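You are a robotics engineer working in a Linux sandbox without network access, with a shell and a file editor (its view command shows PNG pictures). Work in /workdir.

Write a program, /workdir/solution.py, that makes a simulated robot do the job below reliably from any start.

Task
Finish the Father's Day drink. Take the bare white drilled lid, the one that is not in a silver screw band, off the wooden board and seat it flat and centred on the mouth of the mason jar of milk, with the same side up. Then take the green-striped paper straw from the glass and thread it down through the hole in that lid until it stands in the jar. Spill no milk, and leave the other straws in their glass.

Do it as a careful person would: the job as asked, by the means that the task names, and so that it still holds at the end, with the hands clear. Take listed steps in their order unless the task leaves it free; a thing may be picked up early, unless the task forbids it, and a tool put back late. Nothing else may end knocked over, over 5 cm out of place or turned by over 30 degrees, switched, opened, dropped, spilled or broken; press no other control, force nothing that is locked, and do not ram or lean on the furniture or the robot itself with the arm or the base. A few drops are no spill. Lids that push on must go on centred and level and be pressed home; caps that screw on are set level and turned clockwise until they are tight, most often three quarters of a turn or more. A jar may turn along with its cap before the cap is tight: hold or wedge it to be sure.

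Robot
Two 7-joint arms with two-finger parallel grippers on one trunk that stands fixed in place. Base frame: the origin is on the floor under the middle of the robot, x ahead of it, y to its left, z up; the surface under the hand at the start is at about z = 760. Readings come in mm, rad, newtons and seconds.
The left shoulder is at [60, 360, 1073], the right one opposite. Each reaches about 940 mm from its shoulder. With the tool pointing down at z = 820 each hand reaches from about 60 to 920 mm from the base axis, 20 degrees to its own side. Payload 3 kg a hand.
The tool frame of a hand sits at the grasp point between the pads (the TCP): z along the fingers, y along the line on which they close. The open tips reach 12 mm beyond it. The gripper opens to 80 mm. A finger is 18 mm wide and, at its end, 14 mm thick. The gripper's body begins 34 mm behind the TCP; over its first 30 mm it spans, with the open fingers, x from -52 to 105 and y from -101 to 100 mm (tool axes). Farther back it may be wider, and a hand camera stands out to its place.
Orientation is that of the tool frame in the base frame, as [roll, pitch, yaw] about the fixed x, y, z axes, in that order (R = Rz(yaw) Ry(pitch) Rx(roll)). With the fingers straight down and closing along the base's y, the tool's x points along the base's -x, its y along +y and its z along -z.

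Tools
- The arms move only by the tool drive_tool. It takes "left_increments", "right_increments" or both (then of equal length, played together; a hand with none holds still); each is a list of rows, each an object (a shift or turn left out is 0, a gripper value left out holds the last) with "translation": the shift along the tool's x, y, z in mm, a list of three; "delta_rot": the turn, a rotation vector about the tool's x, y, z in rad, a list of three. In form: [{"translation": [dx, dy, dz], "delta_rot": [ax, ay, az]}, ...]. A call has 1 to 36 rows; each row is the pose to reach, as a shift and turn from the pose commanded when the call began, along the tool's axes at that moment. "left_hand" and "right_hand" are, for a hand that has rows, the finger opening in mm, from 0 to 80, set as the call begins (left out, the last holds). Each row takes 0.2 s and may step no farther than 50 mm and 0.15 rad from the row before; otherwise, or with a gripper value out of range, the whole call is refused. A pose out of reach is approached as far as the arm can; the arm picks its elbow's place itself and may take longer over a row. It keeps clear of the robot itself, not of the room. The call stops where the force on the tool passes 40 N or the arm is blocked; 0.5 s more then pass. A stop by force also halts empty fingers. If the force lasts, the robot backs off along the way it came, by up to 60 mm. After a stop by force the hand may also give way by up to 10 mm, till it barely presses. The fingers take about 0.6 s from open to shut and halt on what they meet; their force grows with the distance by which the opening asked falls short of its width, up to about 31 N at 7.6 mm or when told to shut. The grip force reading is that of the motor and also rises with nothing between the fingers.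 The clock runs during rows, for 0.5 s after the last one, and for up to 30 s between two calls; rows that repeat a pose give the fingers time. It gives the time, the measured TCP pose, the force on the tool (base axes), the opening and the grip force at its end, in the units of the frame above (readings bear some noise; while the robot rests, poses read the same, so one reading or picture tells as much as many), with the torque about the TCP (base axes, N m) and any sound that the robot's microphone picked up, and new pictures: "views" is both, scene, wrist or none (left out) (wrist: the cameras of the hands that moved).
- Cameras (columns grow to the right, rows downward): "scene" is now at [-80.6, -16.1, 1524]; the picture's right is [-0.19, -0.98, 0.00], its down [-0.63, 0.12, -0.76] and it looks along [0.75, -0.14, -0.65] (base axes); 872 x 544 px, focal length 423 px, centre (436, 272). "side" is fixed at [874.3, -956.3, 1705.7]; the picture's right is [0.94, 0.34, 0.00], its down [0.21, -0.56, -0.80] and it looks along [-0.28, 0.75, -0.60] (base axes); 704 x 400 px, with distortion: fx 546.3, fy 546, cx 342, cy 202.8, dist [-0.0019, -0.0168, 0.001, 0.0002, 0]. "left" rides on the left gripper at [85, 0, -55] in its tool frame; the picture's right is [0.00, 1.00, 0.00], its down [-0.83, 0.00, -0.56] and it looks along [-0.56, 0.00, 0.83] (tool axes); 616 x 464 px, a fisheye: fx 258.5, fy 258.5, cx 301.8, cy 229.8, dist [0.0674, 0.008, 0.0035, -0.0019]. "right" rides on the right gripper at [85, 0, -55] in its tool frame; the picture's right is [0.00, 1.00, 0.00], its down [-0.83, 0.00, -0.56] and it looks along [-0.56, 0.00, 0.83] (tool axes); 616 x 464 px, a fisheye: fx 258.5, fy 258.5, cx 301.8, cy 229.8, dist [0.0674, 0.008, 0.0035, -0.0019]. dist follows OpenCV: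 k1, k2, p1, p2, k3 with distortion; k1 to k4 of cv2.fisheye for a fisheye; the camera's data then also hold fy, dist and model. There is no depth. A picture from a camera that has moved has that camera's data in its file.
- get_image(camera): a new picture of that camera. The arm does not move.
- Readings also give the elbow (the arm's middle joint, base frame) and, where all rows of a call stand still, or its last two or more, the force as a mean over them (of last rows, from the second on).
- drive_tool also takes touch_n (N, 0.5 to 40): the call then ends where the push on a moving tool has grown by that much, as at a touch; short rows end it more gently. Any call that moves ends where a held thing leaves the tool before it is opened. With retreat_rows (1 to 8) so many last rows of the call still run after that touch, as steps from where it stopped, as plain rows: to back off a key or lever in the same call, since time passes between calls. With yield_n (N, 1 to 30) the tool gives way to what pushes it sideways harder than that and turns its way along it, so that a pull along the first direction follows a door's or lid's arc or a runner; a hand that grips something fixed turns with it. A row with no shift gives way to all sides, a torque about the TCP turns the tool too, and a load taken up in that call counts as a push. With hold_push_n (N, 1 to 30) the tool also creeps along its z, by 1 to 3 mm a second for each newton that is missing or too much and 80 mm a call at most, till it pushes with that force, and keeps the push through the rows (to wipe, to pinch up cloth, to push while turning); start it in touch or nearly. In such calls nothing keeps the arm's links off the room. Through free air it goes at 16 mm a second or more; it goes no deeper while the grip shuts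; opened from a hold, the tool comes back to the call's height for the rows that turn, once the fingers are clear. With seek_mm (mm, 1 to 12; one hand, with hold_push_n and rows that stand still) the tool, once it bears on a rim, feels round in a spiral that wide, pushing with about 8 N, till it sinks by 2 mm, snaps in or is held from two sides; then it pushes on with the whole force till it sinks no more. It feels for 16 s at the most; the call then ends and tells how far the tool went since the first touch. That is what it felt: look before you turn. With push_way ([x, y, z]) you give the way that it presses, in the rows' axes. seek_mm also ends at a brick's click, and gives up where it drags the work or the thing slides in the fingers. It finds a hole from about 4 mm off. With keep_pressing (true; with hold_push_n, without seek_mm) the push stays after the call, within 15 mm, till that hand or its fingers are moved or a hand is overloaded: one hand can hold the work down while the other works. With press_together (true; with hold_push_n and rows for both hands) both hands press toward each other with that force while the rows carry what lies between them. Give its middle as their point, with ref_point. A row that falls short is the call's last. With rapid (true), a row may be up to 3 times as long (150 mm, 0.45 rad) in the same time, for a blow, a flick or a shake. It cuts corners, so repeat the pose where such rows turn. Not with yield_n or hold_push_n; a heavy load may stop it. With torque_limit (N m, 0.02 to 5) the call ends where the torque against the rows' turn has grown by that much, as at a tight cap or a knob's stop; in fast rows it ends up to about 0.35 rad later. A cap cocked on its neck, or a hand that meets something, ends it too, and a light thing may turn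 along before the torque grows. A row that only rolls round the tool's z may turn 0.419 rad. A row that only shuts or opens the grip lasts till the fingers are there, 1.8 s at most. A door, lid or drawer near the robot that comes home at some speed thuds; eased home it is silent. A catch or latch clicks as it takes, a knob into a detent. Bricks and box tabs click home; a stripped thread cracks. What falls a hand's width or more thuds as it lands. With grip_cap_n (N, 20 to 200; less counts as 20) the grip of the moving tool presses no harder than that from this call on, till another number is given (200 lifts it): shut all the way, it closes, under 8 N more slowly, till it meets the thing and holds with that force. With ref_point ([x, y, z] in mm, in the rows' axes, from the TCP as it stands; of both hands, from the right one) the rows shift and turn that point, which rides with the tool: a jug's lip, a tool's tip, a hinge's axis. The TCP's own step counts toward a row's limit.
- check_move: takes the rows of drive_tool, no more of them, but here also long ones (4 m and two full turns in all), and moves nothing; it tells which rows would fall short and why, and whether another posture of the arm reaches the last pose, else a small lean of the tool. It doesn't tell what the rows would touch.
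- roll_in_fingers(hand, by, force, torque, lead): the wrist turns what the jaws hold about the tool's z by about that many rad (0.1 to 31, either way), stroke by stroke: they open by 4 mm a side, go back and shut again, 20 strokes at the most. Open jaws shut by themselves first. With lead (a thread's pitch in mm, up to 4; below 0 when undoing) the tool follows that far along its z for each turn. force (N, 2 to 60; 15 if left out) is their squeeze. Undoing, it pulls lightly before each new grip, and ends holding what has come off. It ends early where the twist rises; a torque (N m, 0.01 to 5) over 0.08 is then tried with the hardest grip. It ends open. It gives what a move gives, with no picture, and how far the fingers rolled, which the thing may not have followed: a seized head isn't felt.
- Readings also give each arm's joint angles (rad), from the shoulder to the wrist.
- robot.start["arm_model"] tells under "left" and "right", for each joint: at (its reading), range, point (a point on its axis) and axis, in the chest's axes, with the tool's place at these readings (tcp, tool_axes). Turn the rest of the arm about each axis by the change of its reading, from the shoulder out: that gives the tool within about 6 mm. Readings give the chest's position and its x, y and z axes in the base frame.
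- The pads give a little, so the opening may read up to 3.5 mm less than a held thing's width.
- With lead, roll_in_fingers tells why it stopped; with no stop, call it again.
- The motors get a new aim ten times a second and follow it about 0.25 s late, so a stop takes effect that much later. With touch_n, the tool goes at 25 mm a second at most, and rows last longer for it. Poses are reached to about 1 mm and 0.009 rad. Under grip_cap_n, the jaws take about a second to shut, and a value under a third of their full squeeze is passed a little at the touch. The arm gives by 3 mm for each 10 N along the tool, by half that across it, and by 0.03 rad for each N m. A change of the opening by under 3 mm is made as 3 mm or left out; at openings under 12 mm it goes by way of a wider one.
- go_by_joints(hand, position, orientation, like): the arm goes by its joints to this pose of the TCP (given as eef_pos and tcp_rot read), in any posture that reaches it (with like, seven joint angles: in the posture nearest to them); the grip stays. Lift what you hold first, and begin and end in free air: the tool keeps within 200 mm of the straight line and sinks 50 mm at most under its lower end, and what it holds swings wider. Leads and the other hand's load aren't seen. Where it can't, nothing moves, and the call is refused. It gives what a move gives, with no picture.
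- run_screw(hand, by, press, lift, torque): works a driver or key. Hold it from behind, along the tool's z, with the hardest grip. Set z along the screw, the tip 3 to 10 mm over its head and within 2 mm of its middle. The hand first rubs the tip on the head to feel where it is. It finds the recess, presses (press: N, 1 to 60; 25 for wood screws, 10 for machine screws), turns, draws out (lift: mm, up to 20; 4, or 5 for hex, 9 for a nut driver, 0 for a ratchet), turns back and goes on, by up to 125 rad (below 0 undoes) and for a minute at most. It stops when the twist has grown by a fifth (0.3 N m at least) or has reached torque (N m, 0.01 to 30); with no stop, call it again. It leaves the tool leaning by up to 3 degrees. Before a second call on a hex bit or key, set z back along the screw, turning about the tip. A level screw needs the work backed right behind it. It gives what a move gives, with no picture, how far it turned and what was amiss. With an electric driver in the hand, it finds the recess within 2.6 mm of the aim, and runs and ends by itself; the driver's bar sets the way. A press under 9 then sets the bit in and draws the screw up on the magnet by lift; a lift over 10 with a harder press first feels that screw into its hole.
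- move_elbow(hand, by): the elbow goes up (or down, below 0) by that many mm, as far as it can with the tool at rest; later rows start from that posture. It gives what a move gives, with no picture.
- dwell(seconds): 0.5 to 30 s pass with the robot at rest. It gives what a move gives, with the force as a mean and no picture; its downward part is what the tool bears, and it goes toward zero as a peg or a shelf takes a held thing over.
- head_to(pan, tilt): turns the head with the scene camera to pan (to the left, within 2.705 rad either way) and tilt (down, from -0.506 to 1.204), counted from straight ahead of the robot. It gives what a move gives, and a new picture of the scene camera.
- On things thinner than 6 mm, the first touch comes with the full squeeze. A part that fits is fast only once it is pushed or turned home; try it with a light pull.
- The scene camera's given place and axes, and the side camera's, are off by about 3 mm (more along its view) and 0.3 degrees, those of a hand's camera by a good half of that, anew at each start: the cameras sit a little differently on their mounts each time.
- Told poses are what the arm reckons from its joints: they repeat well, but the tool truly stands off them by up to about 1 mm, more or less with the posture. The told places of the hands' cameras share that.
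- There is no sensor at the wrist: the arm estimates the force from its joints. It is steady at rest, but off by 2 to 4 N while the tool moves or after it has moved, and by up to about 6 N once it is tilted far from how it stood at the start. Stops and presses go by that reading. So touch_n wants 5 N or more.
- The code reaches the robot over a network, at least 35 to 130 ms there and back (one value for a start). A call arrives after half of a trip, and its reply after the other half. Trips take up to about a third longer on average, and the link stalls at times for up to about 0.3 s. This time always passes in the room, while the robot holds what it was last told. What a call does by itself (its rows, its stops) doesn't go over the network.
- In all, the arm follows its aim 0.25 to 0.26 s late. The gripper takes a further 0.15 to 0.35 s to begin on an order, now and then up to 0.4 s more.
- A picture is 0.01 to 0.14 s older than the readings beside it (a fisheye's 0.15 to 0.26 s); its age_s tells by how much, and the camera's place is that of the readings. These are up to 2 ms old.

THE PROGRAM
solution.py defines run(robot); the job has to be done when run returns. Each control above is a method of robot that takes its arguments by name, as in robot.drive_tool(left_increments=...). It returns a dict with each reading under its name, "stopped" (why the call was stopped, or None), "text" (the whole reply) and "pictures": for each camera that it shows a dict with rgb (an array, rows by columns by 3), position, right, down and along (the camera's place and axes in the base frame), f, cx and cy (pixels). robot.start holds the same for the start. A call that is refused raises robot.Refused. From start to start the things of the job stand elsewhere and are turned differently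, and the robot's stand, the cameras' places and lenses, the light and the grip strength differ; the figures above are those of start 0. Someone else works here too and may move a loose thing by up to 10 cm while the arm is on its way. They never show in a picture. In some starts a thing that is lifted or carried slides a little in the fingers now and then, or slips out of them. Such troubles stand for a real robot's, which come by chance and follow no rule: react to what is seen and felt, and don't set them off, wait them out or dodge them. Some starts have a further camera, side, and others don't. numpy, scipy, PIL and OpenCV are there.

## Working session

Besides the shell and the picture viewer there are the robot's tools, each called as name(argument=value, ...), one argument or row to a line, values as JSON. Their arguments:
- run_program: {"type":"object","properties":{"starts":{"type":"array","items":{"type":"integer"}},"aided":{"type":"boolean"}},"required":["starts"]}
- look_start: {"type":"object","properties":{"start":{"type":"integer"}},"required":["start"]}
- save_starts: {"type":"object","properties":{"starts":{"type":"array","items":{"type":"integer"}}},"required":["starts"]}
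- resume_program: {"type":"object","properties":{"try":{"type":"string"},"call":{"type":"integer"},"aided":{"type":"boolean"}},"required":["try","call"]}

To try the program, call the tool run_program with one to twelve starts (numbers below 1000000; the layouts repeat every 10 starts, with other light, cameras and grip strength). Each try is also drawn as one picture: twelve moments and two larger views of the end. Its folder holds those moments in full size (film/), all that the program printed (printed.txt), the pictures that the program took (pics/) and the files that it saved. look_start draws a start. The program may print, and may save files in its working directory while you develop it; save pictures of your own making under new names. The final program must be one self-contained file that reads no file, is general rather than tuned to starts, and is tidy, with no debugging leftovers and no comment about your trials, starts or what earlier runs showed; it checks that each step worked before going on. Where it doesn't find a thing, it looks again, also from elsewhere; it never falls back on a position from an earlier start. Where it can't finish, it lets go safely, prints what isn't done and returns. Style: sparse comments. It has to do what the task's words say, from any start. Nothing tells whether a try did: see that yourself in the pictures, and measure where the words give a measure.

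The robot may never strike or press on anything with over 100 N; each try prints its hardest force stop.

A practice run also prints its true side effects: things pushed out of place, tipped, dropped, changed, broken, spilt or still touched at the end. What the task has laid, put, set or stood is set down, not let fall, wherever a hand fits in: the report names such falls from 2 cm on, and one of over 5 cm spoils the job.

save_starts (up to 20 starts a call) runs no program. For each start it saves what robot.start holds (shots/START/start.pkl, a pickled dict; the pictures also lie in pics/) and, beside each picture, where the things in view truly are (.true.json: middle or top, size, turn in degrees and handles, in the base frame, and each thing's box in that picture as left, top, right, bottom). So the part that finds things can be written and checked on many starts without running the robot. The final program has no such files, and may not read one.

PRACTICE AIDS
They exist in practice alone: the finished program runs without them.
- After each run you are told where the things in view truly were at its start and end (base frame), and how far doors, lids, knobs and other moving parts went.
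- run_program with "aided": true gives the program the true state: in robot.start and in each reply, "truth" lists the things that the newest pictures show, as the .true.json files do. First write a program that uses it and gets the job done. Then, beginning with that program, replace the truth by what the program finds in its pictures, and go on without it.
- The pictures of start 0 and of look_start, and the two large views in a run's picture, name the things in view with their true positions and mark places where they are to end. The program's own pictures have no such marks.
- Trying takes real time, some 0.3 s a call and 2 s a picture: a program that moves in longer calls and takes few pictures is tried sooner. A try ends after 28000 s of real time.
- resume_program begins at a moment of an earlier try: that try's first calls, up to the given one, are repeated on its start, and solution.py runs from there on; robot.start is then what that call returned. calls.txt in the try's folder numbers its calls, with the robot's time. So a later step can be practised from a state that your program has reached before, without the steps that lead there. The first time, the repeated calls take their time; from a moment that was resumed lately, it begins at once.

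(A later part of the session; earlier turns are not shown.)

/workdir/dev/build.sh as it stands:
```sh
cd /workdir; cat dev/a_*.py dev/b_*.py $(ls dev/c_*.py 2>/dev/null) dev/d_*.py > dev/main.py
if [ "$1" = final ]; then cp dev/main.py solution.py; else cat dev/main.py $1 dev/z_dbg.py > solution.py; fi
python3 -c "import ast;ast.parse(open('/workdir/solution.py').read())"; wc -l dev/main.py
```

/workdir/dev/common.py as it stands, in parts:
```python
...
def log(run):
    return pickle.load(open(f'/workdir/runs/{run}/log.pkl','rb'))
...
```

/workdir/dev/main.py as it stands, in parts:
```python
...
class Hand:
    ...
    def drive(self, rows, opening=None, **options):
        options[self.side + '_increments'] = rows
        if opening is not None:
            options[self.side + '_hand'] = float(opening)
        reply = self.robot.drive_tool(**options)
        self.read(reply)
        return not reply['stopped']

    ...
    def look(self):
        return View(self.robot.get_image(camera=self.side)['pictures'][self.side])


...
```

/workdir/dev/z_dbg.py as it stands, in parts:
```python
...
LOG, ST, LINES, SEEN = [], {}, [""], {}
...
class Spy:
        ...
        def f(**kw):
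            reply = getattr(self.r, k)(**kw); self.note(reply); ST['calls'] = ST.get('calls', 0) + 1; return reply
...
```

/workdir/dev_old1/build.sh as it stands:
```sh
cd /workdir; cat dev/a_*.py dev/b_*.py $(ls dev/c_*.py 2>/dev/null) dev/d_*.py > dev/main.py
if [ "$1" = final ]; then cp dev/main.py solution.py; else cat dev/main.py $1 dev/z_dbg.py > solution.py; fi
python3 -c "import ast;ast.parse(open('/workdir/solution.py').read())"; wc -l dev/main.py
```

```bash
cd /workdir && ls runs | tail -30 && cat dev/x3.py dev/x4.py dev/x5.py dev/v6.py && ls runs/039_start49 runs/039_start49/pics | head -60
```

```text
030_start27
030_start28
030_start29
031_start2
031_start21
031_start25
032_start25
033_start21
033_start25
033_start28
034_start25
035_start21
035_start24
035_start28
035_start29
036_start30
036_start31
036_start32
036_start33
036_start36
036_start37
037_start31
038_start21
039_start40
039_start41
039_start42
039_start48
039_start49
040_start49
041_start49

def mkjob(robot):
    job = Job.__new__(Job); job.robot = robot
    job.left, job.right = job.hands = Hand(robot, 'left'), Hand(robot, 'right')
    job.overview = job.jar = job.carrier = job.holder = None
    return job
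def straws(tag):
    T = ST.get('truth') or []
    G = [t['centre'] for t in T if t['name'] == 'straw glass']
    if G: straws.g = np.array(G[0])
    g = straws.g
    print(tag, sorted((int(np.degrees(heading(np.array(t['centre']) - g))), int(apart(t['centre'], g)), t['tilt'], int(t['yaw']), int(t['centre'][2])) for t in T if t['name'] == 'paper straw'))
def run(robot):
    job = mkjob(robot); hand = job.holder = job.right
    top, axis = next(job.straw_lines([np.array([850., -200, TABLE])])); straws('start')
    for trial in range(3):
        views = []
        g0 = -np.pi / 2 + heading(axis)
        for roll in (g0 + np.pi, g0 + np.pi / 2, g0):
            hand.fly(top - 70 * axis, job.along_straw(axis, roll), 26); views.append(hand.look())
        top, axis = fit_straw(views, top, axis, 0, 130)
        ends = [green_end(view, top, -axis, -40) for view in views]
        top = top - max(ends) * axis
        rot = job.along_straw(axis, g0)
        print('top', top - straws.g * [1, 1, 0], fmt(axis), ends)
        hand.move(top - 20 * axis, rot, step=25); hand.move(top + 25 * axis, rot, step=8)
        t = ST['t']; job.grip_straw(); hand.look(); straws('gripped %.0f' % (ST['t'] - t))
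        n = unit(UP - axis[2] * axis); here = hand.aim[0]
        legs = [(here - 15 * axis + 3 * n, rot, 5), (here - 110 * axis + 3 * n, rot, 12)]
        hand.travel(legs); hand.look(); straws('out')
        hand.travel([(here - 15 * axis + 3 * n, rot, 12), (here, rot, 5)]); hand.grip(26); hand.move(top - 70 * axis); hand.look(); straws('back')

def run(robot):
    H, W = Hand(robot, 'right'), Hand(robot, 'left')
    H.move(H.pos + [6, 0, 0])
    base = H.aim[0]; low = 882 + STRAW_LENGTH - PALM
    for dz, guard in ((6, None), (3, None), (1, None), (-1, None), (-8, 7), (-8, 8)):
        v = H.look(); before = stripe_pattern(v, H.pos, H.rot[:, 2])
        ok = H.move(at(base, low + dz), step=1 if guard else 3, **({'touch_n': guard} if guard else {}))
        F = ST['right_ft_force']
        v = H.look()
        print(dz, guard, ok, 'z', round(H.pos[2] - low, 1), 'F', F, 'slide', pattern_shift(before, stripe_pattern(v, H.pos, H.rot[:, 2])), SEEN['paper straw']['centre'], SEEN['paper straw'].get('foot_top_z'), SEEN['drilled jar lid']['centre'], H.opening, H.squeeze)
        if guard: H.move(at(base, low + 6))
    H.move(at(base, low + 12))

def run(robot):
    H = Hand(robot, 'right')
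    print(H.pos, fmt(H.rot[:, 2]), fmt(H.rot[:, 1]), ST['right_joint angles'])
    H.look()
    for k in range(5):
        H.grip(12.5, 1); H.grip(5.67); H.look()
        T = SEEN['paper straw']; print(H.opening, H.squeeze, T['centre'], T['tilt'], H.pos)
import sys,os,re
from common import *
for r in sys.argv[1:]:
    r=os.path.basename(r)
    L=log(r)
    G=[t['centre'] for e in L for t in (e['truth'] or []) if t['name']=='straw glass']
    if not G: print(r,'no glass'); continue
    g=np.array(G[0])
    def others(es):
        best=[]
        for e in es:
            S=[t for t in (e['truth'] or []) if t['name']=='paper straw' and np.hypot(*(np.array(t['centre'])-g)[:2])<40 and t['centre'][2]<870]
            if len(S)>=len(best): best=S
        return sorted([(int(round(np.degrees(np.arctan2(t['centre'][1]-g[1],t['centre'][0]-g[0])))),int(round(np.hypot(*(np.array(t['centre'])-g)[:2]))),t['tilt']) for t in best])
    k=[i for i,e in enumerate(L) if e['tag']=='sight_straw']
    if not k: continue
    tr=open(f'../runs/{r}/trace.txt').read()
    m=re.search(r'sight_straw: \(\) -> \(\[.*?\],(\[.*?\])',tr); p=re.search(r'pick_straw: \(,(\[.*?\]),(\[.*?\])',tr)
    print(r,'glass',g[:2],np.array(G[-1])[:2],'\n   before',others(L[:k[0]]),'after',others(L[k[0]:]),'\n   axis',m and m.group(1),'top',p and (np.array(p.group(1)[1:-1].split(),float)-g*[1,1,0]).round(1),p and p.group(2))
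runs/039_start49:
calls.txt
film
film.png
log.pkl
pics
printed.txt
solution.py
trace.txt

runs/039_start49/pics:
000_left.json
000_left.png
000_right.json
000_right.png
000_scene.json
000_scene.png
000_side.json
000_side.png
003_left.json
003_left.png
006_left.json
006_left.png
008_left.json
008_left.png
011_left.json
011_left.png
014_left.json
014_left.png
019_left.json
019_left.png
024_left.json
024_left.png
033_scene.json
033_scene.png
034_left.json
034_left.png
035_right.json
035_right.png
039_left.json
039_left.png
042_left.json
042_left.png
047_left.json
047_left.png
052_left.json
052_left.png
056_left.json
056_left.png
062_left.json
062_left.png
065_left.json
065_left.png
069_right.json
069_right.png
071_right.json
071_right.png
073_right.json
073_right.png
076_right.json
```

```bash
cd /workdir && grep -n "(5\.\|(4\.\|(6\.\|(3\." runs/039_start4*/trace.txt | cut -c1-420 | head -20; cat runs/040_start49/printed.txt runs/041_start49/printed.txt | cut -c1-200; grep -h "(5\.\|(4\.\|(6\." runs/036_*/trace.txt runs/035_*/trace.txt | sed 's/.*\] (/(/' | cut -c1-300
```

```text
runs/039_start40/trace.txt:67: 138.3 green_end (v26,[ 816.5 -238.   942.3],[-0.41  -0.132  0.903],-40) -> 3.50  (6.0 0.0) (6.0 0.2) (6.2 0.3) (6.4 0.1) (5.8 2.5)
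runs/039_start42/trace.txt:52: 106.1 green_end (v21,[ 810.4 -186.8  949. ],[-0.406 -0.139  0.903],-40) -> -3.00  (6.0 0.0) (6.0 0.0) (6.0 0.1) (6.0 0.2) (6.1 0.0) (6.2 0.1) (6.4 0.1) (5.5 3.3)
runs/039_start48/trace.txt:52: 104.3 green_end (v21,[ 812.7 -189.7  945.6],[-0.404 -0.135  0.905],-40) -> 3.00  (6.0 0.0) (6.0 0.0) (6.0 0.0) (6.0 0.0) (6.0 0.0) (6.0 0.1) (6.2 0.0) (6.2 0.0) (5.4 3.7)
runs/039_start49/trace.txt:72: 147.3 green_end (v29,[ 917.8 -239.7  945.4],[-0.408 -0.135  0.903],-40) -> -2.00  (6.0 0.1) (5.2 0.2) (6.5 0.0) (5.1 0.0) (6.1 0.1) (6.5 0.0) (4.6 0.0) (5.5 0.0) (5.0 0.1) (6.0 0.1) (6.0 0.1) (6.0 0.2) (5.8 0.0) (5.8 0.0) (5.7 0.1) (5.4 0.0) (4.8 0.1) (5.5 0.0) (5.2 0.1) (6.5 0.0) (5.1 0.1) (6.1 0.1) (6.3 0.1) (6.6 0.1) (5.2 0.0) (6.3 0.1) (6.6 0.0) (5.2 0.1) (6.5 0.1) (5.0 0.0) (6.0 0.
runs/039_start49/trace.txt:93: 300.6 green_end (v39,[ 916.  -241.1  946.9],[-0.42  -0.141  0.896],-40) -> -5.00  (6.6 0.0) (5.2 0.0) (6.5 0.0) (4.8 0.1) (5.5 0.1) (5.2 0.1) (6.5 0.0) (5.1 0.1) (6.1 0.1) (6.1 0.0) (6.5 0.1) (5.0 0.0) (5.8 0.0) (5.7 0.1) (5.2 0.0) (4.6 0.1) (5.4 0.1) (4.8 0.1) (5.5 0.1) (5.1 0.0) (6.1 0.1) (6.1 0.0) (6.5 0.0) (5.0 0.0) (5.7 0.1) (5.5 0.1) (5.0 0.0) (5.8 0.1) (5.8 0.1) (5.7 0.0) (5.5 0.
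runs/039_start49/trace.txt:114: 452.8 green_end (v49,[ 916.7 -242.9  945. ],[-0.42  -0.168  0.892],-40) -> -4.50  (5.5 0.1) (5.2 0.0) (6.5 0.0) (5.0 0.1) (5.8 0.2) (5.8 0.1) (5.5 0.0) (5.1 0.0) (6.1 0.1) (6.3 0.0) (4.6 0.0) (5.4 0.1) (4.6 0.0) (5.4 0.0) (5.0 0.2) (5.8 0.0) (5.5 0.0) (5.1 0.2) (6.1 0.2) (6.5 0.1) (5.0 0.0) (5.8 0.0) (5.8 0.1) (5.7 0.0) (5.2 0.1) (6.6 0.0) (5.2 0.0) (6.5 0.1) (5.1 0.0) (6.1 0.0) (6.5 0
runs/039_start49/trace.txt:135: 605.0 green_end (v59,[ 916.6 -242.6  944.1],[-0.42  -0.171  0.891],-40) -> -2.00  (5.0 0.0) (6.1 0.0) (6.1 0.0) (6.5 0.1) (4.6 0.2) (5.5 0.1) (5.0 0.1) (5.8 0.1) (5.8 0.1) (5.8 0.0) (5.5 0.1) (5.1 0.0) (6.1 0.0) (6.5 0.1) (5.0 0.1) (5.8 0.1) (5.5 0.0) (5.2 0.0) (6.5 0.1) (5.1 0.2) (6.1 0.0) (6.1 0.0) (6.5 0.0) (5.0 0.0) (5.7 0.1) (5.4 0.1) (4.8 0.1) (5.5 0.0) (5.2 0.1) (6.6 0.1) (5.1 0
[ 927.4 -235.3  923.4] [ 0.413  0.12  -0.903] [-0.29   0.957 -0.005] [0.115, 1.126, 0.038, 0.813, 0.051, 0.763, -0.199]
Traceback (most recent call last):
  File "solution.py", line 901, in run
    try: _run(Spy(robot))
         ~~~~^^^^^^^^^^^^
  File "solution.py", line 831, in run
    H.grip(12.5, 1); H.grip(5.67); H.look()
                     ~~~~~~^^^^^^
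  File "solution.py", line 896, in _grip
    if opening < 10: LINES[-1] += ' (%.1f %.1f)' % (self.opening, self.squeeze)
                     ~~~~~^^^^
IndexError: list index out of range

t=152 pics=1 real=4
[ 927.4 -235.3  923.4] [ 0.413  0.12  -0.903] [-0.29   0.957 -0.005] [0.115, 1.126, 0.038, 0.813, 0.051, 0.763, -0.199]
6.0 0.1 [953.0, -227.0, 858.0] 25 [ 927.3 -235.4  923.2]
4.8 0.2 [953.0, -226.0, 858.0] 26 [ 927.2 -235.4  923.1]
5.5 0.1 [953.0, -226.0, 858.0] 26 [ 927.2 -235.5  923.1]
5.2 0.1 [953.0, -226.0, 858.0] 26 [ 927.2 -235.5  923.1]
6.5 0.0 [953.0, -226.0, 858.0] 26 [ 927.3 -235.5  923.1]
t=162 pics=6 real=21
  87.9 green_end (v20,[ 813.4 -241.4  946.1],[-0.404 -0.133  0.905],-40) -> 0.50  (5.9 0.0) (5.9 0.1) (5.9 0.0) (5.9 0.0) (5.9 0.1) (5.9 0.0) (5.9 0.1) (5.9 0.1) (5.9 0.1) (5.9 0.0) (5.9 0.1) (6.2 0.1) (6.2 0.1) (6.4 0.1) (5.5 1.4)
 122.8 green_end (v26,[ 916.  -190.3  942.5],[-0.401 -0.135  0.906],-40) -> 2.00  (5.5 0.5) (5.5 1.2)
  87.9 green_end (v22,[ 808.3 -185.8  949. ],[-0.405 -0.13   0.905],-40) -> -3.50  (6.0 0.2) (6.0 0.2) (6.2 0.2) (6.8 0.4) (5.6 1.7)
  85.5 green_end (v20,[ 864.2 -239.1  946.9],[-0.404 -0.131  0.906],-40) -> 0.50  (6.1 0.1) (6.1 0.0) (6.1 0.1) (6.1 0.0) (6.1 0.1) (6.1 0.1) (6.1 0.1) (6.1 0.1) (6.3 0.0) (6.5 0.0) (5.5 1.9)
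  85.1 green_end (v20,[ 861.6 -188.6  945. ],[-0.404 -0.13   0.906],-40) -> 1.50  (6.0 0.1) (6.0 0.0) (6.0 0.0) (6.0 0.0) (6.0 0.1) (6.0 0.1) (6.0 0.0) (6.1 0.3) (6.1 0.1) (6.1 0.0) (6.5 0.1) (5.4 1.7)
  88.2 green_end (v20,[ 867.1 -239.5  944.8],[-0.408 -0.128  0.904],-40) -> 2.50  (6.0 0.1) (6.0 0.0) (6.0 0.1) (6.0 0.0) (6.0 0.0) (6.0 0.0) (6.0 0.0) (6.2 0.0) (6.2 0.0) (6.7 0.1) (5.5 0.9) (5.5 1.8)
 123.9 green_end (v26,[ 915.  -192.9  948.9],[-0.405 -0.125  0.906],-40) -> 0.00  (5.5 1.6)
  87.2 green_end (v20,[ 815.7 -192.2  949.6],[-0.405 -0.132  0.905],-40) -> 0.00  (6.1 0.0) (6.1 0.2) (6.1 0.0) (6.1 0.0) (6.1 0.1) (6.1 0.2) (6.1 0.1) (6.5 0.0) (6.5 0.0) (5.4 0.9) (5.8 1.5) (5.4 0.9) (5.8 1.3) (5.8 0.6) (5.8 0.8) (5.8 1.3) (5.8 1.3) (5.4 0.8) (5.4 1.0)
  86.5 green_end (v20,[ 812.6 -190.6  947.6],[-0.406 -0.135  0.904],-40) -> 1.00  (6.0 0.0) (6.0 0.0) (6.0 0.1) (6.0 0.0) (6.0 0.0) (6.0 0.1) (6.0 0.1) (6.0 0.0) (6.2 0.1) (6.5 0.0) (5.5 1.2)
  88.0 green_end (v20,[ 915.3 -236.5  940.3],[-0.404 -0.13   0.906],-40) -> 2.50  (6.1 0.1) (6.1 0.2) (6.1 0.0) (6.1 0.1) (6.1 0.1) (6.1 0.0) (6.1 0.1) (6.1 0.1) (6.2 0.1) (6.4 0.0) (5.4 2.5)
```

```bash
cd /workdir && for r in runs/00[5-9]* runs/01[0-2]*; do echo "== $r"; head -c 900 $r/printed.txt; done 2>/dev/null | head -220
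```

```text
== runs/005_start0
move left [550. 170. 855.] -> [550.  170.  854.4] rot err 0.006 F [0.1, -0.5, 1.0] open 80.1 0.1 None
move left [550. 170. 811.] -> [549.9 170.2 811.6] rot err 0.006 F [1.5, -1.2, 2.8] open 80.1 0.0 None
move left [550. 170. 800.] -> [550.  170.4 806.2] rot err 0.006 F [1.1, -1.6, 3.0] open 80.1 0.0 stopped in row 9 (left hand): the force on the tool changed by as much as was asked; the commanded pose now lies on the row's line, as far along as the tool got
=== lid opening 68
move left [550.  170.  814.2] -> [549.6 169.4 813.5] rot err 0.008 F [0.6, -0.6, 1.1] open 80.1 0.0 None
move left [550.  170.  806.4] -> [549.8 170.2 806.6] rot err 0.008 F [-0.7, -0.4, 1.1] open 73.1 0.1 None
move left [549.8 170.2 806.6] -> [549.9 170.5 806.6] rot err 0.006 F [0.2, -0.7, 0.6] open 68.1 0.0 None
    [([550.0, 171.0, 795.0], -90.0, 0, [793.0, 797.0])] drilled jar lid
move left [549.9 170.5 818.6] -== runs/005_start2
move left [550. 220. 855.] -> [549.4 219.9 854.6] rot err 0.003 F [1.0, -1.4, 0.1] open 79.9 0.0 None
move left [550. 220. 811.] -> [550.6 219.7 811.1] rot err 0.003 F [0.9, -0.3, 0.3] open 79.9 0.1 None
move left [550. 220. 800.] -> [550.6 219.7 807.1] rot err 0.003 F [1.5, -1.3, 2.3] open 79.9 0.0 stopped in row 6 (left hand): the force on the tool changed by as much as was asked; the commanded pose now lies on the row's line, as far along as the tool got
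=== lid opening 68
move left [550.  220.  815.1] -> [549.9 220.5 815.1] rot err 0.010 F [1.6, 0.4, -0.5] open 79.9 0.0 None
move left [550.  220.  807.3] -> [549.8 220.2 807.4] rot err 0.008 F [0.8, -0.5, 1.4] open 72.9 0.1 None
move left [549.8 220.2 807.4] -> [549.9 220.2 807.4] rot err 0.003 F [1.7, -0.7, 0.9] open 68.1 0.0 None
    [([550.0, 220.0, 795.0], -90.0, 0, [793.0, 797.0])] drilled jar lid
move left [549.9 220.2 819.4] ->== runs/006_start0
free 7.0 14.3 (7.0, 0.1, None) 7.0
free 6.8 13.8 (7.8, 0.0, None) 7.8
free 6.6 13.8 (7.5, 0.2, None) 7.5
free 6.4 13.5 (7.0, 0.0, None) 7.0
free 6.2 14.0 (6.0, 0.1, None) 6.0
free 6.0 14.0 (6.0, 0.1, None) 6.0
free 5.8 14.0 (6.0, 0.1, None) 6.0
free 5.6 14.0 (6.2, 0.0, None) 6.2
free 5.4 14.3 (6.2, 0.1, None) 6.2
free 5.2 14.3 (4.7, 0.1, None) 4.7
free 5.0 13.5 (5.2, 0.1, None) 5.2
free 4.8 14.3 (4.7, 0.0, None) 4.7
free 4.6 13.5 (5.2, 0.0, None) 5.2
free 4.4 14.0 (4.4, 0.0, None) 4.4
free 4.2 14.3 (4.4, 0.0, None) 4.4
free 4.0 13.5 (3.1, 0.0, None) 3.1
free from 10: 6.0 10.1 (6.5, 0.0, None)
free from 10: 6.0 10.4 (7.0, 0.1, None)
free from 10: 6.0 9.9 (6.5, 0.1, None)
free from 10: 5.5 9.4 (6.5, 0.0, None)
free from 10: 5.5 9.1 (6.0, 0.1, None)
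free from 10: 5.5 10.1 (6.2, 0.1, None)
direct 6.0 (6.2, 0.0, None) 85.3
direct 5.8 (6.2, 0.1, None) 86.4
direct 5.6 (6.2, 0.1, None) 87.6
dire== runs/006_start2
free 7.0 14.1 (7.8, 0.2, None) 7.8
free 6.8 14.1 (7.8, 0.1, None) 7.8
free 6.6 13.7 (7.4, 0.0, None) 7.4
free 6.4 13.3 (7.0, 0.0, None) 7.0
free 6.2 14.1 (5.9, 0.1, None) 5.9
free 6.0 14.1 (5.9, 0.0, None) 5.9
free 5.8 14.1 (6.3, 0.0, None) 6.3
free 5.6 14.1 (6.7, 0.0, None) 6.7
free 5.4 14.4 (4.8, 0.1, None) 4.8
free 5.2 14.1 (5.9, 0.1, None) 5.9
free 5.0 14.1 (5.9, 0.1, None) 5.9
free 4.8 13.7 (5.5, 0.1, None) 5.5
free 4.6 13.7 (5.2, 0.1, None) 5.2
free 4.4 14.1 (4.1, 0.1, None) 4.1
free 4.2 14.1 (4.4, 0.1, None) 4.4
free 4.0 14.4 (4.8, 0.0, None) 4.8
free from 10: 6.0 9.6 (5.2, 0.0, None)
free from 10: 6.0 10.4 (6.7, 0.1, None)
free from 10: 6.0 10.4 (7.0, 0.1, None)
free from 10: 5.5 10.0 (5.9, 0.1, None)
free from 10: 5.5 9.6 (5.5, 0.0, None)
free from 10: 5.5 9.2 (5.9, 0.1, None)
direct 6.0 (5.9, 0.1, None) 84.2
direct 5.8 (5.9, 0.0, None) 85.3
direct 5.6 (5.9, 0.1, None) 86.5
dire== runs/007_start0
move right [ 767.7 -263.5 1056.1] -> [ 767.2 -263.7 1055.8] rot err 0.002 F [-1.5, -2.1, -2.9] open 20.3 0.1 None
move right [ 804.4 -247.2  969.9] -> [ 804.  -247.2  969.4] rot err 0.002 F [-0.9, -0.3, -0.9] open 20.3 0.1 None
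move right [ 819.4 -240.5  934.6] -> [ 820.4 -240.   935.3] rot err 0.002 F [-4.1, -0.8, 1.0] open 14.3 0.0 None
(6.0, 3.5, None) ([853.0, -225.0, 858.0], -154.0, 25, [6.0, 6.0, 197.0])
move right [ 763.8 -265.2 1065.1] -> [ 763.2 -265.2 1064.8] rot err 0.002 F [-1.8, 1.4, 1.1] open 6.0 3.5 None
([796.0, -250.0, 988.0], -154.0, 26, [6.0, 6.0, 197.0])
(4.4, 18.3, None)
{'name': 'paper straw', 'centre': [796.0, -250.0, 987.0], 'size': [6.0, 6.0, 197.0], 'yaw': -154.0, 'tilt': 26, 'foot_top_z': [897.0, 1077.0]}
4.4 18.1 ([796.0, -250.0, 987.0], -154.0, 26, [6.0, 6.0, 197.0])
== runs/007_start2
move right [ 767.7 -213.5 1056.1] -> [ 767.7 -213.2 1055.3] rot err 0.004 F [1.9, -0.2, -1.4] open 20.4 0.0 None
move right [ 804.4 -197.2  969.9] -> [ 803.9 -197.3  970.6] rot err 0.006 F [0.8, -0.8, -1.4] open 20.4 0.1 None
move right [ 819.4 -190.5  934.6] -> [ 819.9 -190.5  934.2] rot err 0.005 F [2.4, -1.2, -1.3] open 14.1 0.2 None
t: 10.6
left_eef_pos: [622.2, 149.9, 1111.6]
left_tcp_rot: [3.141, -0.002, -3.14]
left_ft_force: [0.6, -0.3, 1.6]
left_mean force: [0.62, -0.29, 1.63]
left_moment: [0.2, 0.1, 0.18]
left_opening: 79.9
left_grip_force: 0.1
left_joint angles: [0.241, 0.134, 0.122, 1.794, -0.016, 1.216, 0.37]
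left_elbow: [177.0, 320.9, 1375.0]
right_eef_pos: [819.3, -190.9, 935.8]
right_tcp_rot: [-3.093, 0.436, -2.609]
right_ft_force: [3.0, 0.8, -1.4]
right_mean force: [2.96, 0.75, -1.17]
right_moment: [-0.06, 0.15, 0.06]
right_opening: 11.5
right_grip_force: 0.1
right_joint == runs/007_start4
move left [550. 220. 855.] -> [549.7 220.3 854.4] rot err 0.004 F [-0.9, 2.7, -2.4] open 80.0 0.0 None
move left [550. 220. 811.] -> [550.2 220.  811.5] rot err 0.005 F [0.7, 2.5, -2.2] open 80.0 0.0 None
move left [550. 220. 800.] -> [550. 220. 807.] rot err 0.004 F [0.8, 1.3, -0.3] open 80.0 0.1 stopped in row 8 (left hand): the force on the tool changed by as much as was asked; the commanded pose now lies on the row's line, as far along as the tool got
move left [550.  220.  807.7] -> [550.  219.6 807.1] rot err 0.009 F [1.3, 1.3, -0.7] open 80.0 0.1 None
67.6 [(67.9, 0.1), (67.9, 0.0), (67.9, 0.0), (67.9, 0.2), (67.9, 0.0), (67.9, 0.1), (67.9, 0.1), (67.9, 0.1), (67.9, 0.1), (67.9, 0.0)] ([550.0, 220.0, 795.0], -90.0, 0, [68.0, 68.0, 4.0])
67.3 [(67.5, 1.3), (67.5, 1.0), (67.5, 0.1), (67.5, 0.0), (67.5, 0.1), (67.5, 0.1), (67.5, 0.0), (67.5, 0.1), (67.5, 0.1), (67.5, 0.0)] ([550.0, 2== runs/007_start5
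move right [ 817.7 -263.5 1056.1] -> [ 817.6 -262.8 1055.7] rot err 0.002 F [-0.5, -0.7, -0.6] open 20.3 0.1 None
move right [ 854.4 -247.2  969.9] -> [ 854.7 -247.3  970.9] rot err 0.002 F [-0.5, -0.8, -0.3] open 20.3 0.1 None
move right [ 869.4 -240.5  934.6] -> [ 869.3 -240.6  934.4] rot err 0.002 F [-1.1, -1.4, -0.3] open 14.2 0.1 None
(6.7, 0.1, None) ([903.0, -226.0, 858.0], -153.0, 26, [6.0, 6.0, 197.0])
(5.9, 1.1, None) ([903.0, -225.0, 857.0], -153.0, 27, [6.0, 6.0, 197.0])
move right [ 813.8 -265.2 1065.1] -> [ 813.2 -263.8 1064.8] rot err 0.003 F [0.2, 0.4, -2.2] open 5.9 1.6 None
([848.0, -249.0, 988.0], -153.0, 27, [6.0, 6.0, 197.0])
move right [ 600 -200 1150] -> [ 599.6 -198.7 1149.8] rot err 0.005 F [-0.2, -0.6, -1.2] open 5.9 2.1 None
([602.0, -199.0, 1064.0], -160.0, 2, [6.0, 6.0, 197.0])
5.9 1.2 ([602.0, -199.0, 1064.0], -160.0, 2, [6.0, 6.0, 197.0])
== runs/008_start0
move right [ 450 -480 1150] -> [ 449.4 -480.3 1149.7] rot err 0.003 F [-2.0, 0.6, -0.9] open 80.1 0.1 None
move left [550. 170. 855.] -> [550.1 170.1 855. ] rot err 0.006 F [0.5, -1.4, 2.5] open 80.1 0.0 None
move left [550. 170. 811.] -> [549.7 170.3 810.7] rot err 0.004 F [-0.6, -1.1, 1.6] open 80.1 0.0 None
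move left [550. 170. 800.] -> [550.2 170.2 806.2] rot err 0.006 F [-0.1, -0.2, 1.7] open 80.1 0.0 stopped in row 7 (left hand): the force on the tool changed by as much as was asked; the commanded pose now lies on the row's line, as far along as the tool got
move left [550.  170.  806.6] -> [550.3 170.1 806.5] rot err 0.004 F [0.7, -0.8, 2.6] open 80.1 0.0 None
(66.8, 17.7, None) ([550.0, 171.0, 795.0], -90.0, 0, [793.0, 797.0])
move left [550. 170. 950.] -> [549.3 170.1 949.8] rot err 0.003 F [0.8, 0.8, -0.1] open 66.8 17.9 None
([549.0, 171.0, 938.0], -90.0, 0, [936.0, 940.0])
mo== runs/008_start2
move right [ 450 -480 1150] -> [ 449.8 -480.6 1150.3] rot err 0.003 F [1.0, 0.8, -0.8] open 79.9 0.0 None
move left [550. 220. 855.] -> [549.7 220.  854.7] rot err 0.004 F [0.5, -0.4, 1.4] open 79.9 0.1 None
move left [550. 220. 811.] -> [550.1 220.4 811.4] rot err 0.006 F [0.9, -1.1, 0.5] open 79.9 0.1 None
move left [550. 220. 800.] -> [550.2 219.4 806.9] rot err 0.005 F [-0.3, -0.2, 1.3] open 79.9 0.1 stopped in row 8 (left hand): the force on the tool changed by as much as was asked; the commanded pose now lies on the row's line, as far along as the tool got
move left [550.  220.  807.3] -> [549.8 220.5 807.2] rot err 0.005 F [-1.0, -0.5, 0.8] open 79.9 0.1 None
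(66.6, 18.8, None) ([550.0, 220.0, 795.0], -90.0, 0, [793.0, 797.0])
move left [550. 220. 950.] -> [550.7 220.7 949.7] rot err 0.003 F [0.1, -0.9, -0.8] open 66.6 19.1 None
([551.0, 221.0, 937.0], -90.0, 0, [935.0, 939.0])
mo== runs/008_start4
move right [ 450 -480 1150] -> [ 450.1 -480.2 1150. ] rot err 0.002 F [-0.4, 1.1, 0.6] open 80.0 0.0 None
move left [550. 220. 855.] -> [550.  220.4 854.4] rot err 0.001 F [1.0, 0.8, 0.2] open 80.0 0.0 None
move left [550. 220. 811.] -> [549.8 219.5 811.2] rot err 0.002 F [0.3, 1.7, -1.5] open 80.0 0.1 None
move left [550. 220. 800.] -> [550.  219.7 807.1] rot err 0.002 F [0.8, 1.8, -0.2] open 80.0 0.1 stopped in row 8 (left hand): the force on the tool changed by as much as was asked; the commanded pose now lies on the row's line, as far along as the tool got
move left [550.  220.  807.5] -> [550.  219.7 807.1] rot err 0.002 F [1.1, 1.9, -0.1] open 80.0 0.0 None
(66.7, 19.1, None) ([550.0, 219.0, 795.0], -90.0, 0, [793.0, 797.0])
move left [550. 220. 950.] -> [549.5 220.1 949.9] rot err 0.003 F [0.7, 0.8, -2.2] open 66.7 19.2 None
([549.0, 220.0, 938.0], -90.0, 0, [936.0, 940.0])
move l== runs/009_start0
{} 30 20 L [20.3, 20.3, 20.3, 20.3, 20.3, 20.3, 20.3] R [20.0, 20.0, 20.0, 20.0, 20.0, 20.0, 20.0] t [1.3, 1.4, 1.4, 1.2, 1.2, 1.3, 1.4] (30.4, 29.9, 1.2)
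{} 20 14 L [14.3, 14.3, 14.3, 14.3, 14.3, 14.3, 14.3] R [13.8, 13.8, 13.8, 13.8, 13.8, 13.8, 13.8] t [1.4, 1.2, 1.3, 1.3, 1.4, 1.4, 1.2] (20.3, 20.0, 1.1)
{} 20 12 L [12.5, 12.5, 12.5, 12.5, 12.5, 12.5, 12.5] R [12.0, 12.0, 12.0, 12.0, 12.0, 12.0, 12.0] t [1.3, 1.3, 1.4, 1.2, 1.2, 1.4, 1.4] (20.3, 20.0, 1.1)
{} 20 10 L [10.4, 10.4, 10.4, 10.4, 10.4, 10.4, 10.4] R [9.6, 9.6, 10.4, 10.4, 10.4, 10.4, 10.4] t [1.3, 1.3, 1.4, 1.4, 1.4, 1.4, 1.3] (20.3, 20.5, 1.2)
{} 20 8 L [8.8, 7.8, 7.3, 8.6, 7.5, 9.1, 7.8] R [9.1, 8.1, 7.8, 7.8, 7.8, 7.5, 7.3] t [1.3, 1.2, 1.6, 1.4, 1.1, 1.3, 1.3] (20.0, 19.5, 1.2)
{} 20 7.4 L [7.8, 7.8, 7.5, 7.0, 7.8, 7.8, 7.3] R [8.3, 6.8, 7.3, 6.5, 7.3, 6.5, 7.0] t [1.3, 1.4, 1.4, 1.3, 1.3, 1.4, 1.4] (19.8, 19.5, 1.1)
== runs/010_start0
RESULT 0 0 6.3 [(6.5, 0.1), (7.0, 0.1), (6.0, 0.0), (6.0, 0.0), (6.2, 0.0), (6.5, 0.1), (7.3, 0.1), (6.2, 0.0), (6.5, 0.1), (7.3, 0.1), (6.5, 0.1), (7.0, 0.0), (6.0, 0.0), (6.0, 0.0), (6.0, 0.2), (6.0, 0.1), (6.0, 0.1), (5.7, 0.0), (5.5, 0.1), (7.0, 0.0)] ([852.0, -225.0, 857.0], -132.0, 26)
== runs/010_start1
RESULT 1 1 6.0 [(7.0, 0.2), (5.9, 0.5), (5.9, 0.1), (5.9, 0.2), (5.9, 0.0), (5.9, 0.5), (5.9, 0.1), (5.9, 0.0), (5.9, 0.1), (5.9, 0.2), (6.3, 0.1), (6.6, 0.0), (7.0, 0.0), (5.9, 0.2), (5.6, 0.4), (5.6, 0.1), (5.6, 1.4), (7.0, 0.2), (5.9, 0.1), (5.9, 0.1)] ([953.0, -175.0, 857.0], -131.0, 27)
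== runs/010_start2
RESULT 2 2 5.8 [(6.3, 0.1), (5.9, 2.6), (5.9, 0.5), (5.9, 0.3), (5.9, 0.2), (5.9, 0.1), (6.3, 0.0), (6.3, 0.1), (6.7, 0.0), (5.9, 1.6), (5.9, 0.3), (5.9, 0.3), (5.9, 0.1), (5.9, 0.0), (5.9, 0.2), (5.9, 0.1), (5.9, 0.1), (5.9, 0.0), (5.9, 0.0), (6.3, 0.1)] ([853.0, -175.0, 857.0], -139.0, 27)
== runs/010_start3
RESULT 3 3 3.5 [(4.5, 5.0), (4.5, 3.8), (4.5, 3.5), (4.5, 3.9)] ([903.0, -225.0, 857.0], -137.0, 26)
== runs/010_start4
RESULT 4 4 3.5 [(5.9, 0.9), (3.9, 2.6), (5.1, 0.0), (6.2, 0.0)] ([853.0, -175.0, 857.0], -138.0, 26)
== runs/010_start5
RESULT 5 5 two-stage [(6.7, 0.0), (4.8, 9.2), (5.7, 0.1), (4.6, 8.8), (5.1, 0.0), (4.4, 22.7), (6.7, 0.1), (4.2, 7.4)] ([903.0, -225.0, 858.0], -135.0, 26)
== runs/011_start0
RESULT 0 5.9 [(6.5, 0.2, -153), (6.0, 2.6, -152), (6.0, 0.5, -152), (6.0, 0.0, -151), (6.0, 0.5, -151)]
RESULT 0 5.7 [(6.0, 0.4, -151), (6.0, 0.1, -149), (6.0, 0.0, -148), (6.0, 0.2, -148), (6.0, 0.2, -148)]
RESULT 0 5.5 [(6.0, 0.0, -148), (6.0, 0.0, -148), (6.0, 0.1, -148), (6.2, 0.0, -148), (6.5, 0.0, -148)]
RESULT 0 5.3 [(5.7, 3.0, -147), (4.4, 26.4, -149), (4.7, 0.9, -147), (5.2, 0.0, -147), (4.4, 0.7, -146)]
== runs/011_start1
RESULT 1 5.9 [(7.0, 0.1, -153), (5.9, 0.7, -153), (5.9, 0.7, -153), (5.9, 0.1, -153), (5.9, 0.5, -153)]
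RESULT 1 5.7 [(5.9, 0.0, -153), (5.9, 0.0, -153), (6.3, 0.0, -153), (6.6, 0.0, -153), (5.9, 3.4, -153)]
RESULT 1 5.5 [(5.6, 0.0, -172), (5.2, 0.1, -172), (4.9, 0.1, -172), (5.6, 0.0, -172), (5.2, 0.1, -172)]
RESULT 1 5.3 [(6.3, 0.1, -172), (4.5, 0.1, -172), (4.9, 0.0, -172), (5.9, 0.0, -172), (5.9, 0.0, -172)]
RESULT 1 5.1 [(5.6, 0.0, -172), (5.2, 0.0, -172), (4.2, 0.2, -172), (4.5, 0.0, -172), (4.9, 0.1, -172)]
== runs/011_start2
RESULT 2 5.9 [(6.3, 0.1, -153), (6.7, 0.0, -153), (5.9, 0.9, -153), (5.9, 0.3, -153), (5.9, 0.4, -152)]
RESULT 2 5.7 [(5.9, 0.1, -152), (5.9, 0.0, -151), (6.3, 0.0, -151), (6.7, 0.0, -151), (5.9, 2.1, -152)]
RESULT 2 5.5 [(5.9, 0.5, -153), (5.9, 0.1, -153), (4.1, 20.1, -144), (6.3, 0.0, -144), (4.8, 0.1, -144)]
RESULT 2 5.3 [(5.5, 0.1, -144), (5.5, 0.1, -144), (4.8, 0.1, -144), (5.5, 0.1, -144), (5.5, 0.1, -144)]
RESULT 2 5.1 [(4.8, 0.1, -144), (5.9, 0.2, -144), (5.5, 0.1, -144), (5.2, 0.0, -144), (4.4, 0.1, -144)]
RESULT 2 4.9 [(5.2, 0.0, -144), (4.4, 0.2, -136), (4.8, 0.0, -136), (5.5, 0.1, -136), (5.5, 0.0, -136)]
== runs/011_start3
RESULT 3 5.9 [(5.4, 0.1, -158), (5.4, 1.2, -158), (5.4, 0.6, -158), (5.4, 0.8, -158), (5.4, 1.7, -158)]
RESULT 3 5.7 [(5.4, 1.1, -158), (5.4, 1.6, -158), (5.4, 1.3, -158), (5.4, 1.3, -158), (5.4, 1.4, -158)]
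RESULT 3 5.5 [(5.7, 1.9, -161), (5.4, 0.9, -158), (5.4, 1.2, -158), (5.4, 1.3, -158), (5.4, 1.0, -157)]
RESULT 3 5.3 [(5.4, 1.4, -158), (5.4, 1.5, -158), (5.4, 1.3, -158), (5.4, 1.0, -158), (5.4, 1.5, -157)]
== runs/011_start4
RESULT 4 5.9 [(6.2, 0.1, -153), (7.0, 0.1, -153), (5.9, 0.0, -153), (5.5, 0.4, -158), (5.5, 1.5, -158)]
RESULT 4 5.7 [(5.5, 1.5, -158), (5.5, 2.3, -158), (5.5, 1.9, -158), (5.5, 2.1, -158), (5.5, 2.4, -158)]
RESULT 4 5.5 [(5.5, 1.9, -158), (5.5, 1.4, -158), (5.5, 1.9, -158), (5.5, 2.2, -158), (5.5, 2.1, -157)]
RESULT 4 5.3 [(5.5, 1.7, -158), (5.5, 2.1, -158), (5.5, 2.0, -158), (5.5, 1.8, -158), (5.5, 2.3, -157)]
RESULT 4 5.1 [(5.5, 2.2, -157), (5.5, 1.2, -157), (5.5, 1.8, -157), (5.5, 2.0, -157), (5.5, 2.3, -157)]
== runs/011_start5
RESULT 5 5.9 [(6.7, 0.0, -153), (5.5, 0.3, -156), (5.5, 1.3, -157), (5.5, 1.2, -158), (5.5, 1.9, -159)]
RESULT 5 5.7 [(5.5, 1.2, -157), (5.5, 1.0, -157), (5.5, 1.6, -158), (5.5, 1.5, -158), (5.5, 1.3, -158)]
RESULT 5 5.5 [(5.5, 1.2, -158), (5.5, 1.3, -158), (5.5, 1.8, -158), (5.5, 1.0, -158), (5.5, 0.3, -158)]
RESULT 5 5.3 [(5.5, 0.8, -158), (5.5, 1.6, -158), (5.5, 1.2, -158), (5.5, 0.8, -158), (5.5, 1.4, -158)]
RESULT 5 5.1 [(5.5, 0.6, -158), (5.5, 0.7, -158), (5.5, 1.3, -158), (5.5, 1.3, -158), (5.5, 1.2, -158)]
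RESULT 5 4.9 [(4.4, 21.3, -158), (4.6, 0.1, -158), (5.1, 0.1, -157), (4.6, 0.7, -158), (5.1, 0.0, -156)]
== runs/012_start0
move left [ 450  350 1100] -> [ 449.6  350.  1099.9] rot err 0.001 F [0.5, -1.1, 1.2] open 80.1 0.0 None
move right [ 461.  -98. 1090.] -> [ 460.2  -98.  1089.5] rot err 0.003 F [-0.2, -1.0, -0.4] open 80.1 0.1 None
D [0. 0. 0.] 1 1 tip err [ 0.1 -0.4  0.1] tcp err [ 0.1 -0.4  0.1] [3.14, -0.002, -2.84]
D [0. 0. 0.] 1 1 tip err [ 0.1 -0.4  0.1] tcp err [ 0.1 -0.4  0.1] [3.14, -0.002, -2.84]
D [0. 0. 0.] 1 1 tip err [ 0.1 -0.5  0.1] tcp err [ 0.1 -0.5  0.1] [3.14, -0.002, -2.84]
dwell [ 0.1 -0.4  0.1]
dwell [ 0.1 -0.4  0.1]
D [0.5 0.  0. ] 1 1 tip err [ 1.07 -0.45 -0.  ] tcp err [ 0.9 -0.5  0. ] [3.14, -0.001, -2.841]
D [0.5 0.  0. ] 1 1 tip err [ 0.57 -0.45  0.1 ] tcp err [ 0.4 -0.5  0.1] [3.14, -0.001, -2.841]
D [0.5 0.  0. ] 1 1 tip err [ 0.63 -0.75  0.  ] tcp err [ 0.8 -0.7  0. ] [3.14, -0.003, -2.841]
D [0.5 0.  0. ] 1 1 tip err [ 1.07 -0.05  0.3 ] tcp err [ 0.9 -0.1  0.3] [3.14, -0.== runs/012_start1
move left [ 450  350 1100] -> [ 449.6  350.3 1100.4] rot err 0.002 F [1.8, 0.4, 0.6] open 80.1 0.0 None
move right [ 604. -231. 1090.] -> [ 603.8 -230.6 1089.6] rot err 0.004 F [0.4, -1.3, -0.9] open 80.1 0.1 None
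D [0. 0. 0.] 1 1 tip err [ 0.24 -0.26  0.1 ] tcp err [-0.1 -0.4  0.1] [3.142, -0.002, -2.845]
D [0. 0. 0.] 1 1 tip err [ 0.24 -0.26  0.1 ] tcp err [-0.1 -0.4  0.1] [3.142, -0.002, -2.845]
D [0. 0. 0.] 1 1 tip err [ 0.24 -0.26  0.1 ] tcp err [-0.1 -0.4  0.1] [3.142, -0.002, -2.845]
dwell [ 0.24 -0.26  0.1 ]
dwell [ 0.24 -0.26  0.1 ]
D [0.5 0.  0. ] 1 1 tip err [0.86 0.09 0.1 ] tcp err [0.7 0.  0.1] [3.142, -0.003, -2.845]
```

```bash
cd /workdir && cat > dev/x6.py <<'EOF'

def run(robot):
    H = Hand(robot, 'right')
    def g(a, rows=1):
        t = ST['t']; H.drive([{}] * rows, a); return '%.1f>%.1f/%.1f(%.1fs)' % (a, H.opening, H.squeeze, ST['t'] - t)
    print(g(26), g(12.5), g(6.1), g(12.5), g(0), g(12.5))
    for k in range(14): print(g(12.5), g(6.1), g(6.1, 3))
    print('wide', [g(a) for a in (20, 26, 20.3, 26.3, 20.6, 26.6, 20, 15, 20, 80, 20.3, 26.6, 12.5)])
    print('direct')
    for a in (6.1, 5.9, 5.5, 5.0, 4.5, 5.5, 6.5, 6.0, 5.5, 7.5, 5.2, 8, 5.2, 9, 5.2, 10, 5.2, 11, 5.2, 11.5, 5.2): print(g(a), end=' ')
EOF
bash dev/build.sh dev/x6.py
```

```text
824 dev/main.py
```

run_program(
  starts=[49],
  aided=true,
)

```text
start 49: the program ran to its end; ended at 92 s after 82 calls; force stops 0; side effects: none; picture: runs/042_start49/film.png
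truly, at the start (base frame, mm): drilled jar lid middle [650.0, 170.0, 795.0], turned -90.0 degrees; mason jar middle [680.0, -78.0, 821.0], turned 109.0 degrees; paper straw middle [952.0, -226.0, 858.0], turned -156.0 degrees; bottle cap middle [610.0, -430.0, 977.0], turned -105.0 degrees; original almond milk bottle middle [610.0, -430.0, 871.0], turned -105.0 degrees; pine backing board middle [691.0, 240.0, 776.0], turned -90.0 degrees; screw band middle [753.0, 83.0, 801.0], turned -15.0 degrees; pilot-holed jar lid middle [753.0, 83.0, 796.0], turned -15.0 degrees; drill chuck middle [853.0, 94.0, 796.0], turned to -0.0 degrees (shut 0.0, open 360.0); clippers handle middle [763.0, -200.0, 765.0], turned to 20.0 degrees (shut 0.0, open 20.0); centre punch middle [766.0, -348.0, 765.0], turned -15.0 degrees; wire clippers middle [799.0, -212.0, 765.0], turned 70.0 degrees
truly, at the end (base frame, mm): drilled jar lid middle [650.0, 170.0, 795.0], turned -90.0 degrees; mason jar middle [680.0, -78.0, 821.0], turned 109.0 degrees; paper straw middle [952.0, -226.0, 858.0], turned -156.0 degrees; bottle cap middle [610.0, -430.0, 977.0], turned -105.0 degrees; original almond milk bottle middle [610.0, -430.0, 871.0], turned -105.0 degrees; pine backing board middle [691.0, 240.0, 776.0], turned -90.0 degrees; screw band middle [753.0, 83.0, 801.0], turned -15.0 degrees; pilot-holed jar lid middle [753.0, 83.0, 796.0], turned -15.0 degrees; drill chuck middle [853.0, 94.0, 796.0], turned to -0.0 degrees (shut 0.0, open 360.0); clippers handle middle [763.0, -200.0, 765.0], turned to 20.0 degrees (shut 0.0, open 20.0); centre punch middle [766.0, -348.0, 765.0], turned -15.0 degrees; wire clippers middle [799.0, -212.0, 765.0], turned 70.0 degrees
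truly, parts that move: drill chuck turns from 0 (shut) to 360 (open) degrees: -0 at the start, -0 to -0 on the way, -0 at the end; clippers handle turns from 0 (shut) to 20 (open) degrees: 20 at the start, 20 to 20 on the way, 20 at the end
26.0>25.6/0.1(1.4s) 12.5>12.6/0.2(1.2s) 6.1>5.2/0.0(1.0s) 12.5>12.3/0.2(1.0s) 0.0>0.0/28.9(1.1s) 12.5>12.0/0.1(1.2s)
12.5>12.0/0.0(0.8s) 6.1>6.0/0.1(1.1s) 6.1>6.0/0.1(1.2s)
12.5>12.0/0.0(1.2s) 6.1>6.0/0.0(1.0s) 6.1>6.0/0.0(1.1s)
12.5>12.0/0.0(1.2s) 6.1>6.0/0.0(1.0s) 6.1>6.0/0.1(1.2s)
12.5>12.0/0.2(1.2s) 6.1>6.0/0.0(1.2s) 6.1>6.0/0.0(1.1s)
12.5>12.0/0.0(1.2s) 6.1>6.0/0.0(1.2s) 6.1>6.0/0.1(1.2s)
12.5>12.0/0.1(1.0s) 6.1>6.0/0.0(1.2s) 6.1>6.0/0.0(1.2s)
12.5>12.0/0.0(1.2s) 6.1>6.0/0.1(1.2s) 6.1>6.0/0.1(1.2s)
12.5>12.0/0.0(1.2s) 6.1>6.0/0.0(1.0s) 6.1>6.0/0.0(1.2s)
12.5>12.0/0.0(0.9s) 6.1>6.0/0.1(1.0s) 6.1>6.0/0.1(1.2s)
12.5>12.0/0.0(1.2s) 6.1>6.0/0.0(1.1s) 6.1>6.0/0.0(1.2s)
12.5>12.0/0.0(1.2s) 6.1>6.0/0.0(1.2s) 6.1>6.0/0.1(1.1s)
12.5>12.0/0.0(1.2s) 6.1>6.0/0.0(1.2s) 6.1>6.0/0.1(1.2s)
12.5>12.0/0.1(1.0s) 6.1>6.0/0.0(1.1s) 6.1>6.0/0.0(1.2s)
12.5>12.0/0.2(1.0s) 6.1>6.0/0.1(0.9s) 6.1>6.0/0.1(1.2s)
wide ['20.0>19.9/0.0(1.0s)', '26.0>25.9/0.0(1.2s)', '20.3>19.9/0.1(0.9s)', '26.3>25.9/0.0(1.2s)', '20.6>21.0/0.1(1.2s)', '26.6>27.0/0.1(1.0s)', '20.0>19.9/0.1(1.2s)', '15.0>15.0/0.1(1.0s)', '20.0>19.9/0.1(1.2s)', '80.0>80.0/0.0(1.3s)', '20.3>20.6/0.0(1.4s)', '26.6>26.6/0.0(1.2s)', '12.5>12.4/0.0(0.9s)']
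direct
6.1>7.0/0.1(1.0s) 5.9>7.0/0.0(0.8s) 5.5>7.0/0.1(0.8s) 5.0>5.8/0.0(1.6s) 4.5>5.8/0.2(0.7s) 5.5>5.8/0.1(0.8s) 6.5>5.8/0.1(0.8s) 6.0>5.8/0.2(0.8s) 5.5>5.8/0.1(0.7s) 7.5>7.8/0.1(1.3s) 5.2>5.5/0.0(1.4s) 8.0>7.0/0.0(1.3s) 5.2>6.1/0.1(1.8s) 9.0>8.2/0.0(1.3s) 5.2>4.2/0.1(1.3s) 10.0>10.2/0.0(0.9s) 5.2>4.5/0.1(1.0s) 11.0>11.5/0.0(1.2s) 5.2>5.0/0.0(1.0s) 11.5>12.0/0.1(1.1s) 5.2>5.8/0.1(1.2s) t=92 pics=0 real=101
```

```bash
cd /workdir/dev && cat > e19.py <<'EOF'
from common import *
import glob,os
for r in sorted(glob.glob('/workdir/runs/03[569]_*')):
    r=os.path.basename(r); L=log(r); seq=[]
    for e in L:
        o=e['st']['right_opening']
        if not seq or seq[-1]!=o: seq.append(o)
    print(r,seq[:9])
EOF
python3 e19.py; sed -n 66,84p ../runs/039_start49/calls.txt | cut -c1-220
```

```text
035_start21 [79.9, 66.7, 79.7, 39.6, 25.7, 5.5]
035_start24 [79.9, 40.1, 25.8, 5.4]
035_start28 [80.0, 40.0, 26.0, 5.5]
035_start29 [80.0, 40.0, 25.9, 5.4]
036_start30 [80.1, 40.0, 26.0, 5.5]
036_start31 [80.0, 66.7, 79.7, 39.6, 25.7, 4.7]
036_start32 [80.0, 40.0, 26.0, 5.6]
036_start33 [80.0, 40.1, 26.0, 5.5]
036_start36 [80.1, 40.0, 26.0, 5.4]
036_start37 [79.9, 40.1, 25.9, 5.5]
039_start40 [80.0, 40.0, 26.0, 5.8, 29.8, 25.9]
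039_start41 [80.2, 66.1, 80.2, 66.1, 80.2, 66.1, 80.2, 66.1, 80.2]
039_start42 [80.0, 40.0, 26.0, 5.5, 30.4, 26.4]
039_start48 [80.0, 40.0, 26.0, 5.4, 30.4, 26.4]
039_start49 [80.0, 40.0, 25.9, 40.4, 26.2, 39.8, 25.8, 39.4, 25.5]
66 135.4 s drive_tool
67 135.6 s get_image
68 139.1 s drive_tool
69 140.8 s drive_tool
70 140.8 s get_image
71 142.3 s drive_tool
72 142.3 s get_image
73 146.0 s drive_tool
74 147.3 s drive_tool
75 147.4 s get_image
76 149.4 s drive_tool
77 150.4 s drive_tool
78 151.6 s drive_tool
79 152.8 s drive_tool
80 154.4 s drive_tool
81 155.6 s drive_tool
82 157.0 s drive_tool
83 158.1 s drive_tool
84 159.5 s drive_tool
```

```bash
cd /workdir && cat > dev/x6.py <<'EOF'

def run(robot):
    H = Hand(robot, 'right')
    def g(a, rows=1):
        t = ST['t']; H.drive([{}] * rows, a); return '%.1f>%.1f/%.1f(%.1fs)' % (a, H.opening, H.squeeze, ST['t'] - t)
    print(H.opening)
    for k in range(6):
        print(g(12.5), g(5.67, 2), end=' ')
        H.look(); T = SEEN['paper straw']; print(T['centre'], T['yaw'], T['tilt'], T['size'])
    print(ST['text'][:1500])
EOF
bash dev/build.sh dev/x6.py
```

```text
824 dev/main.py
```

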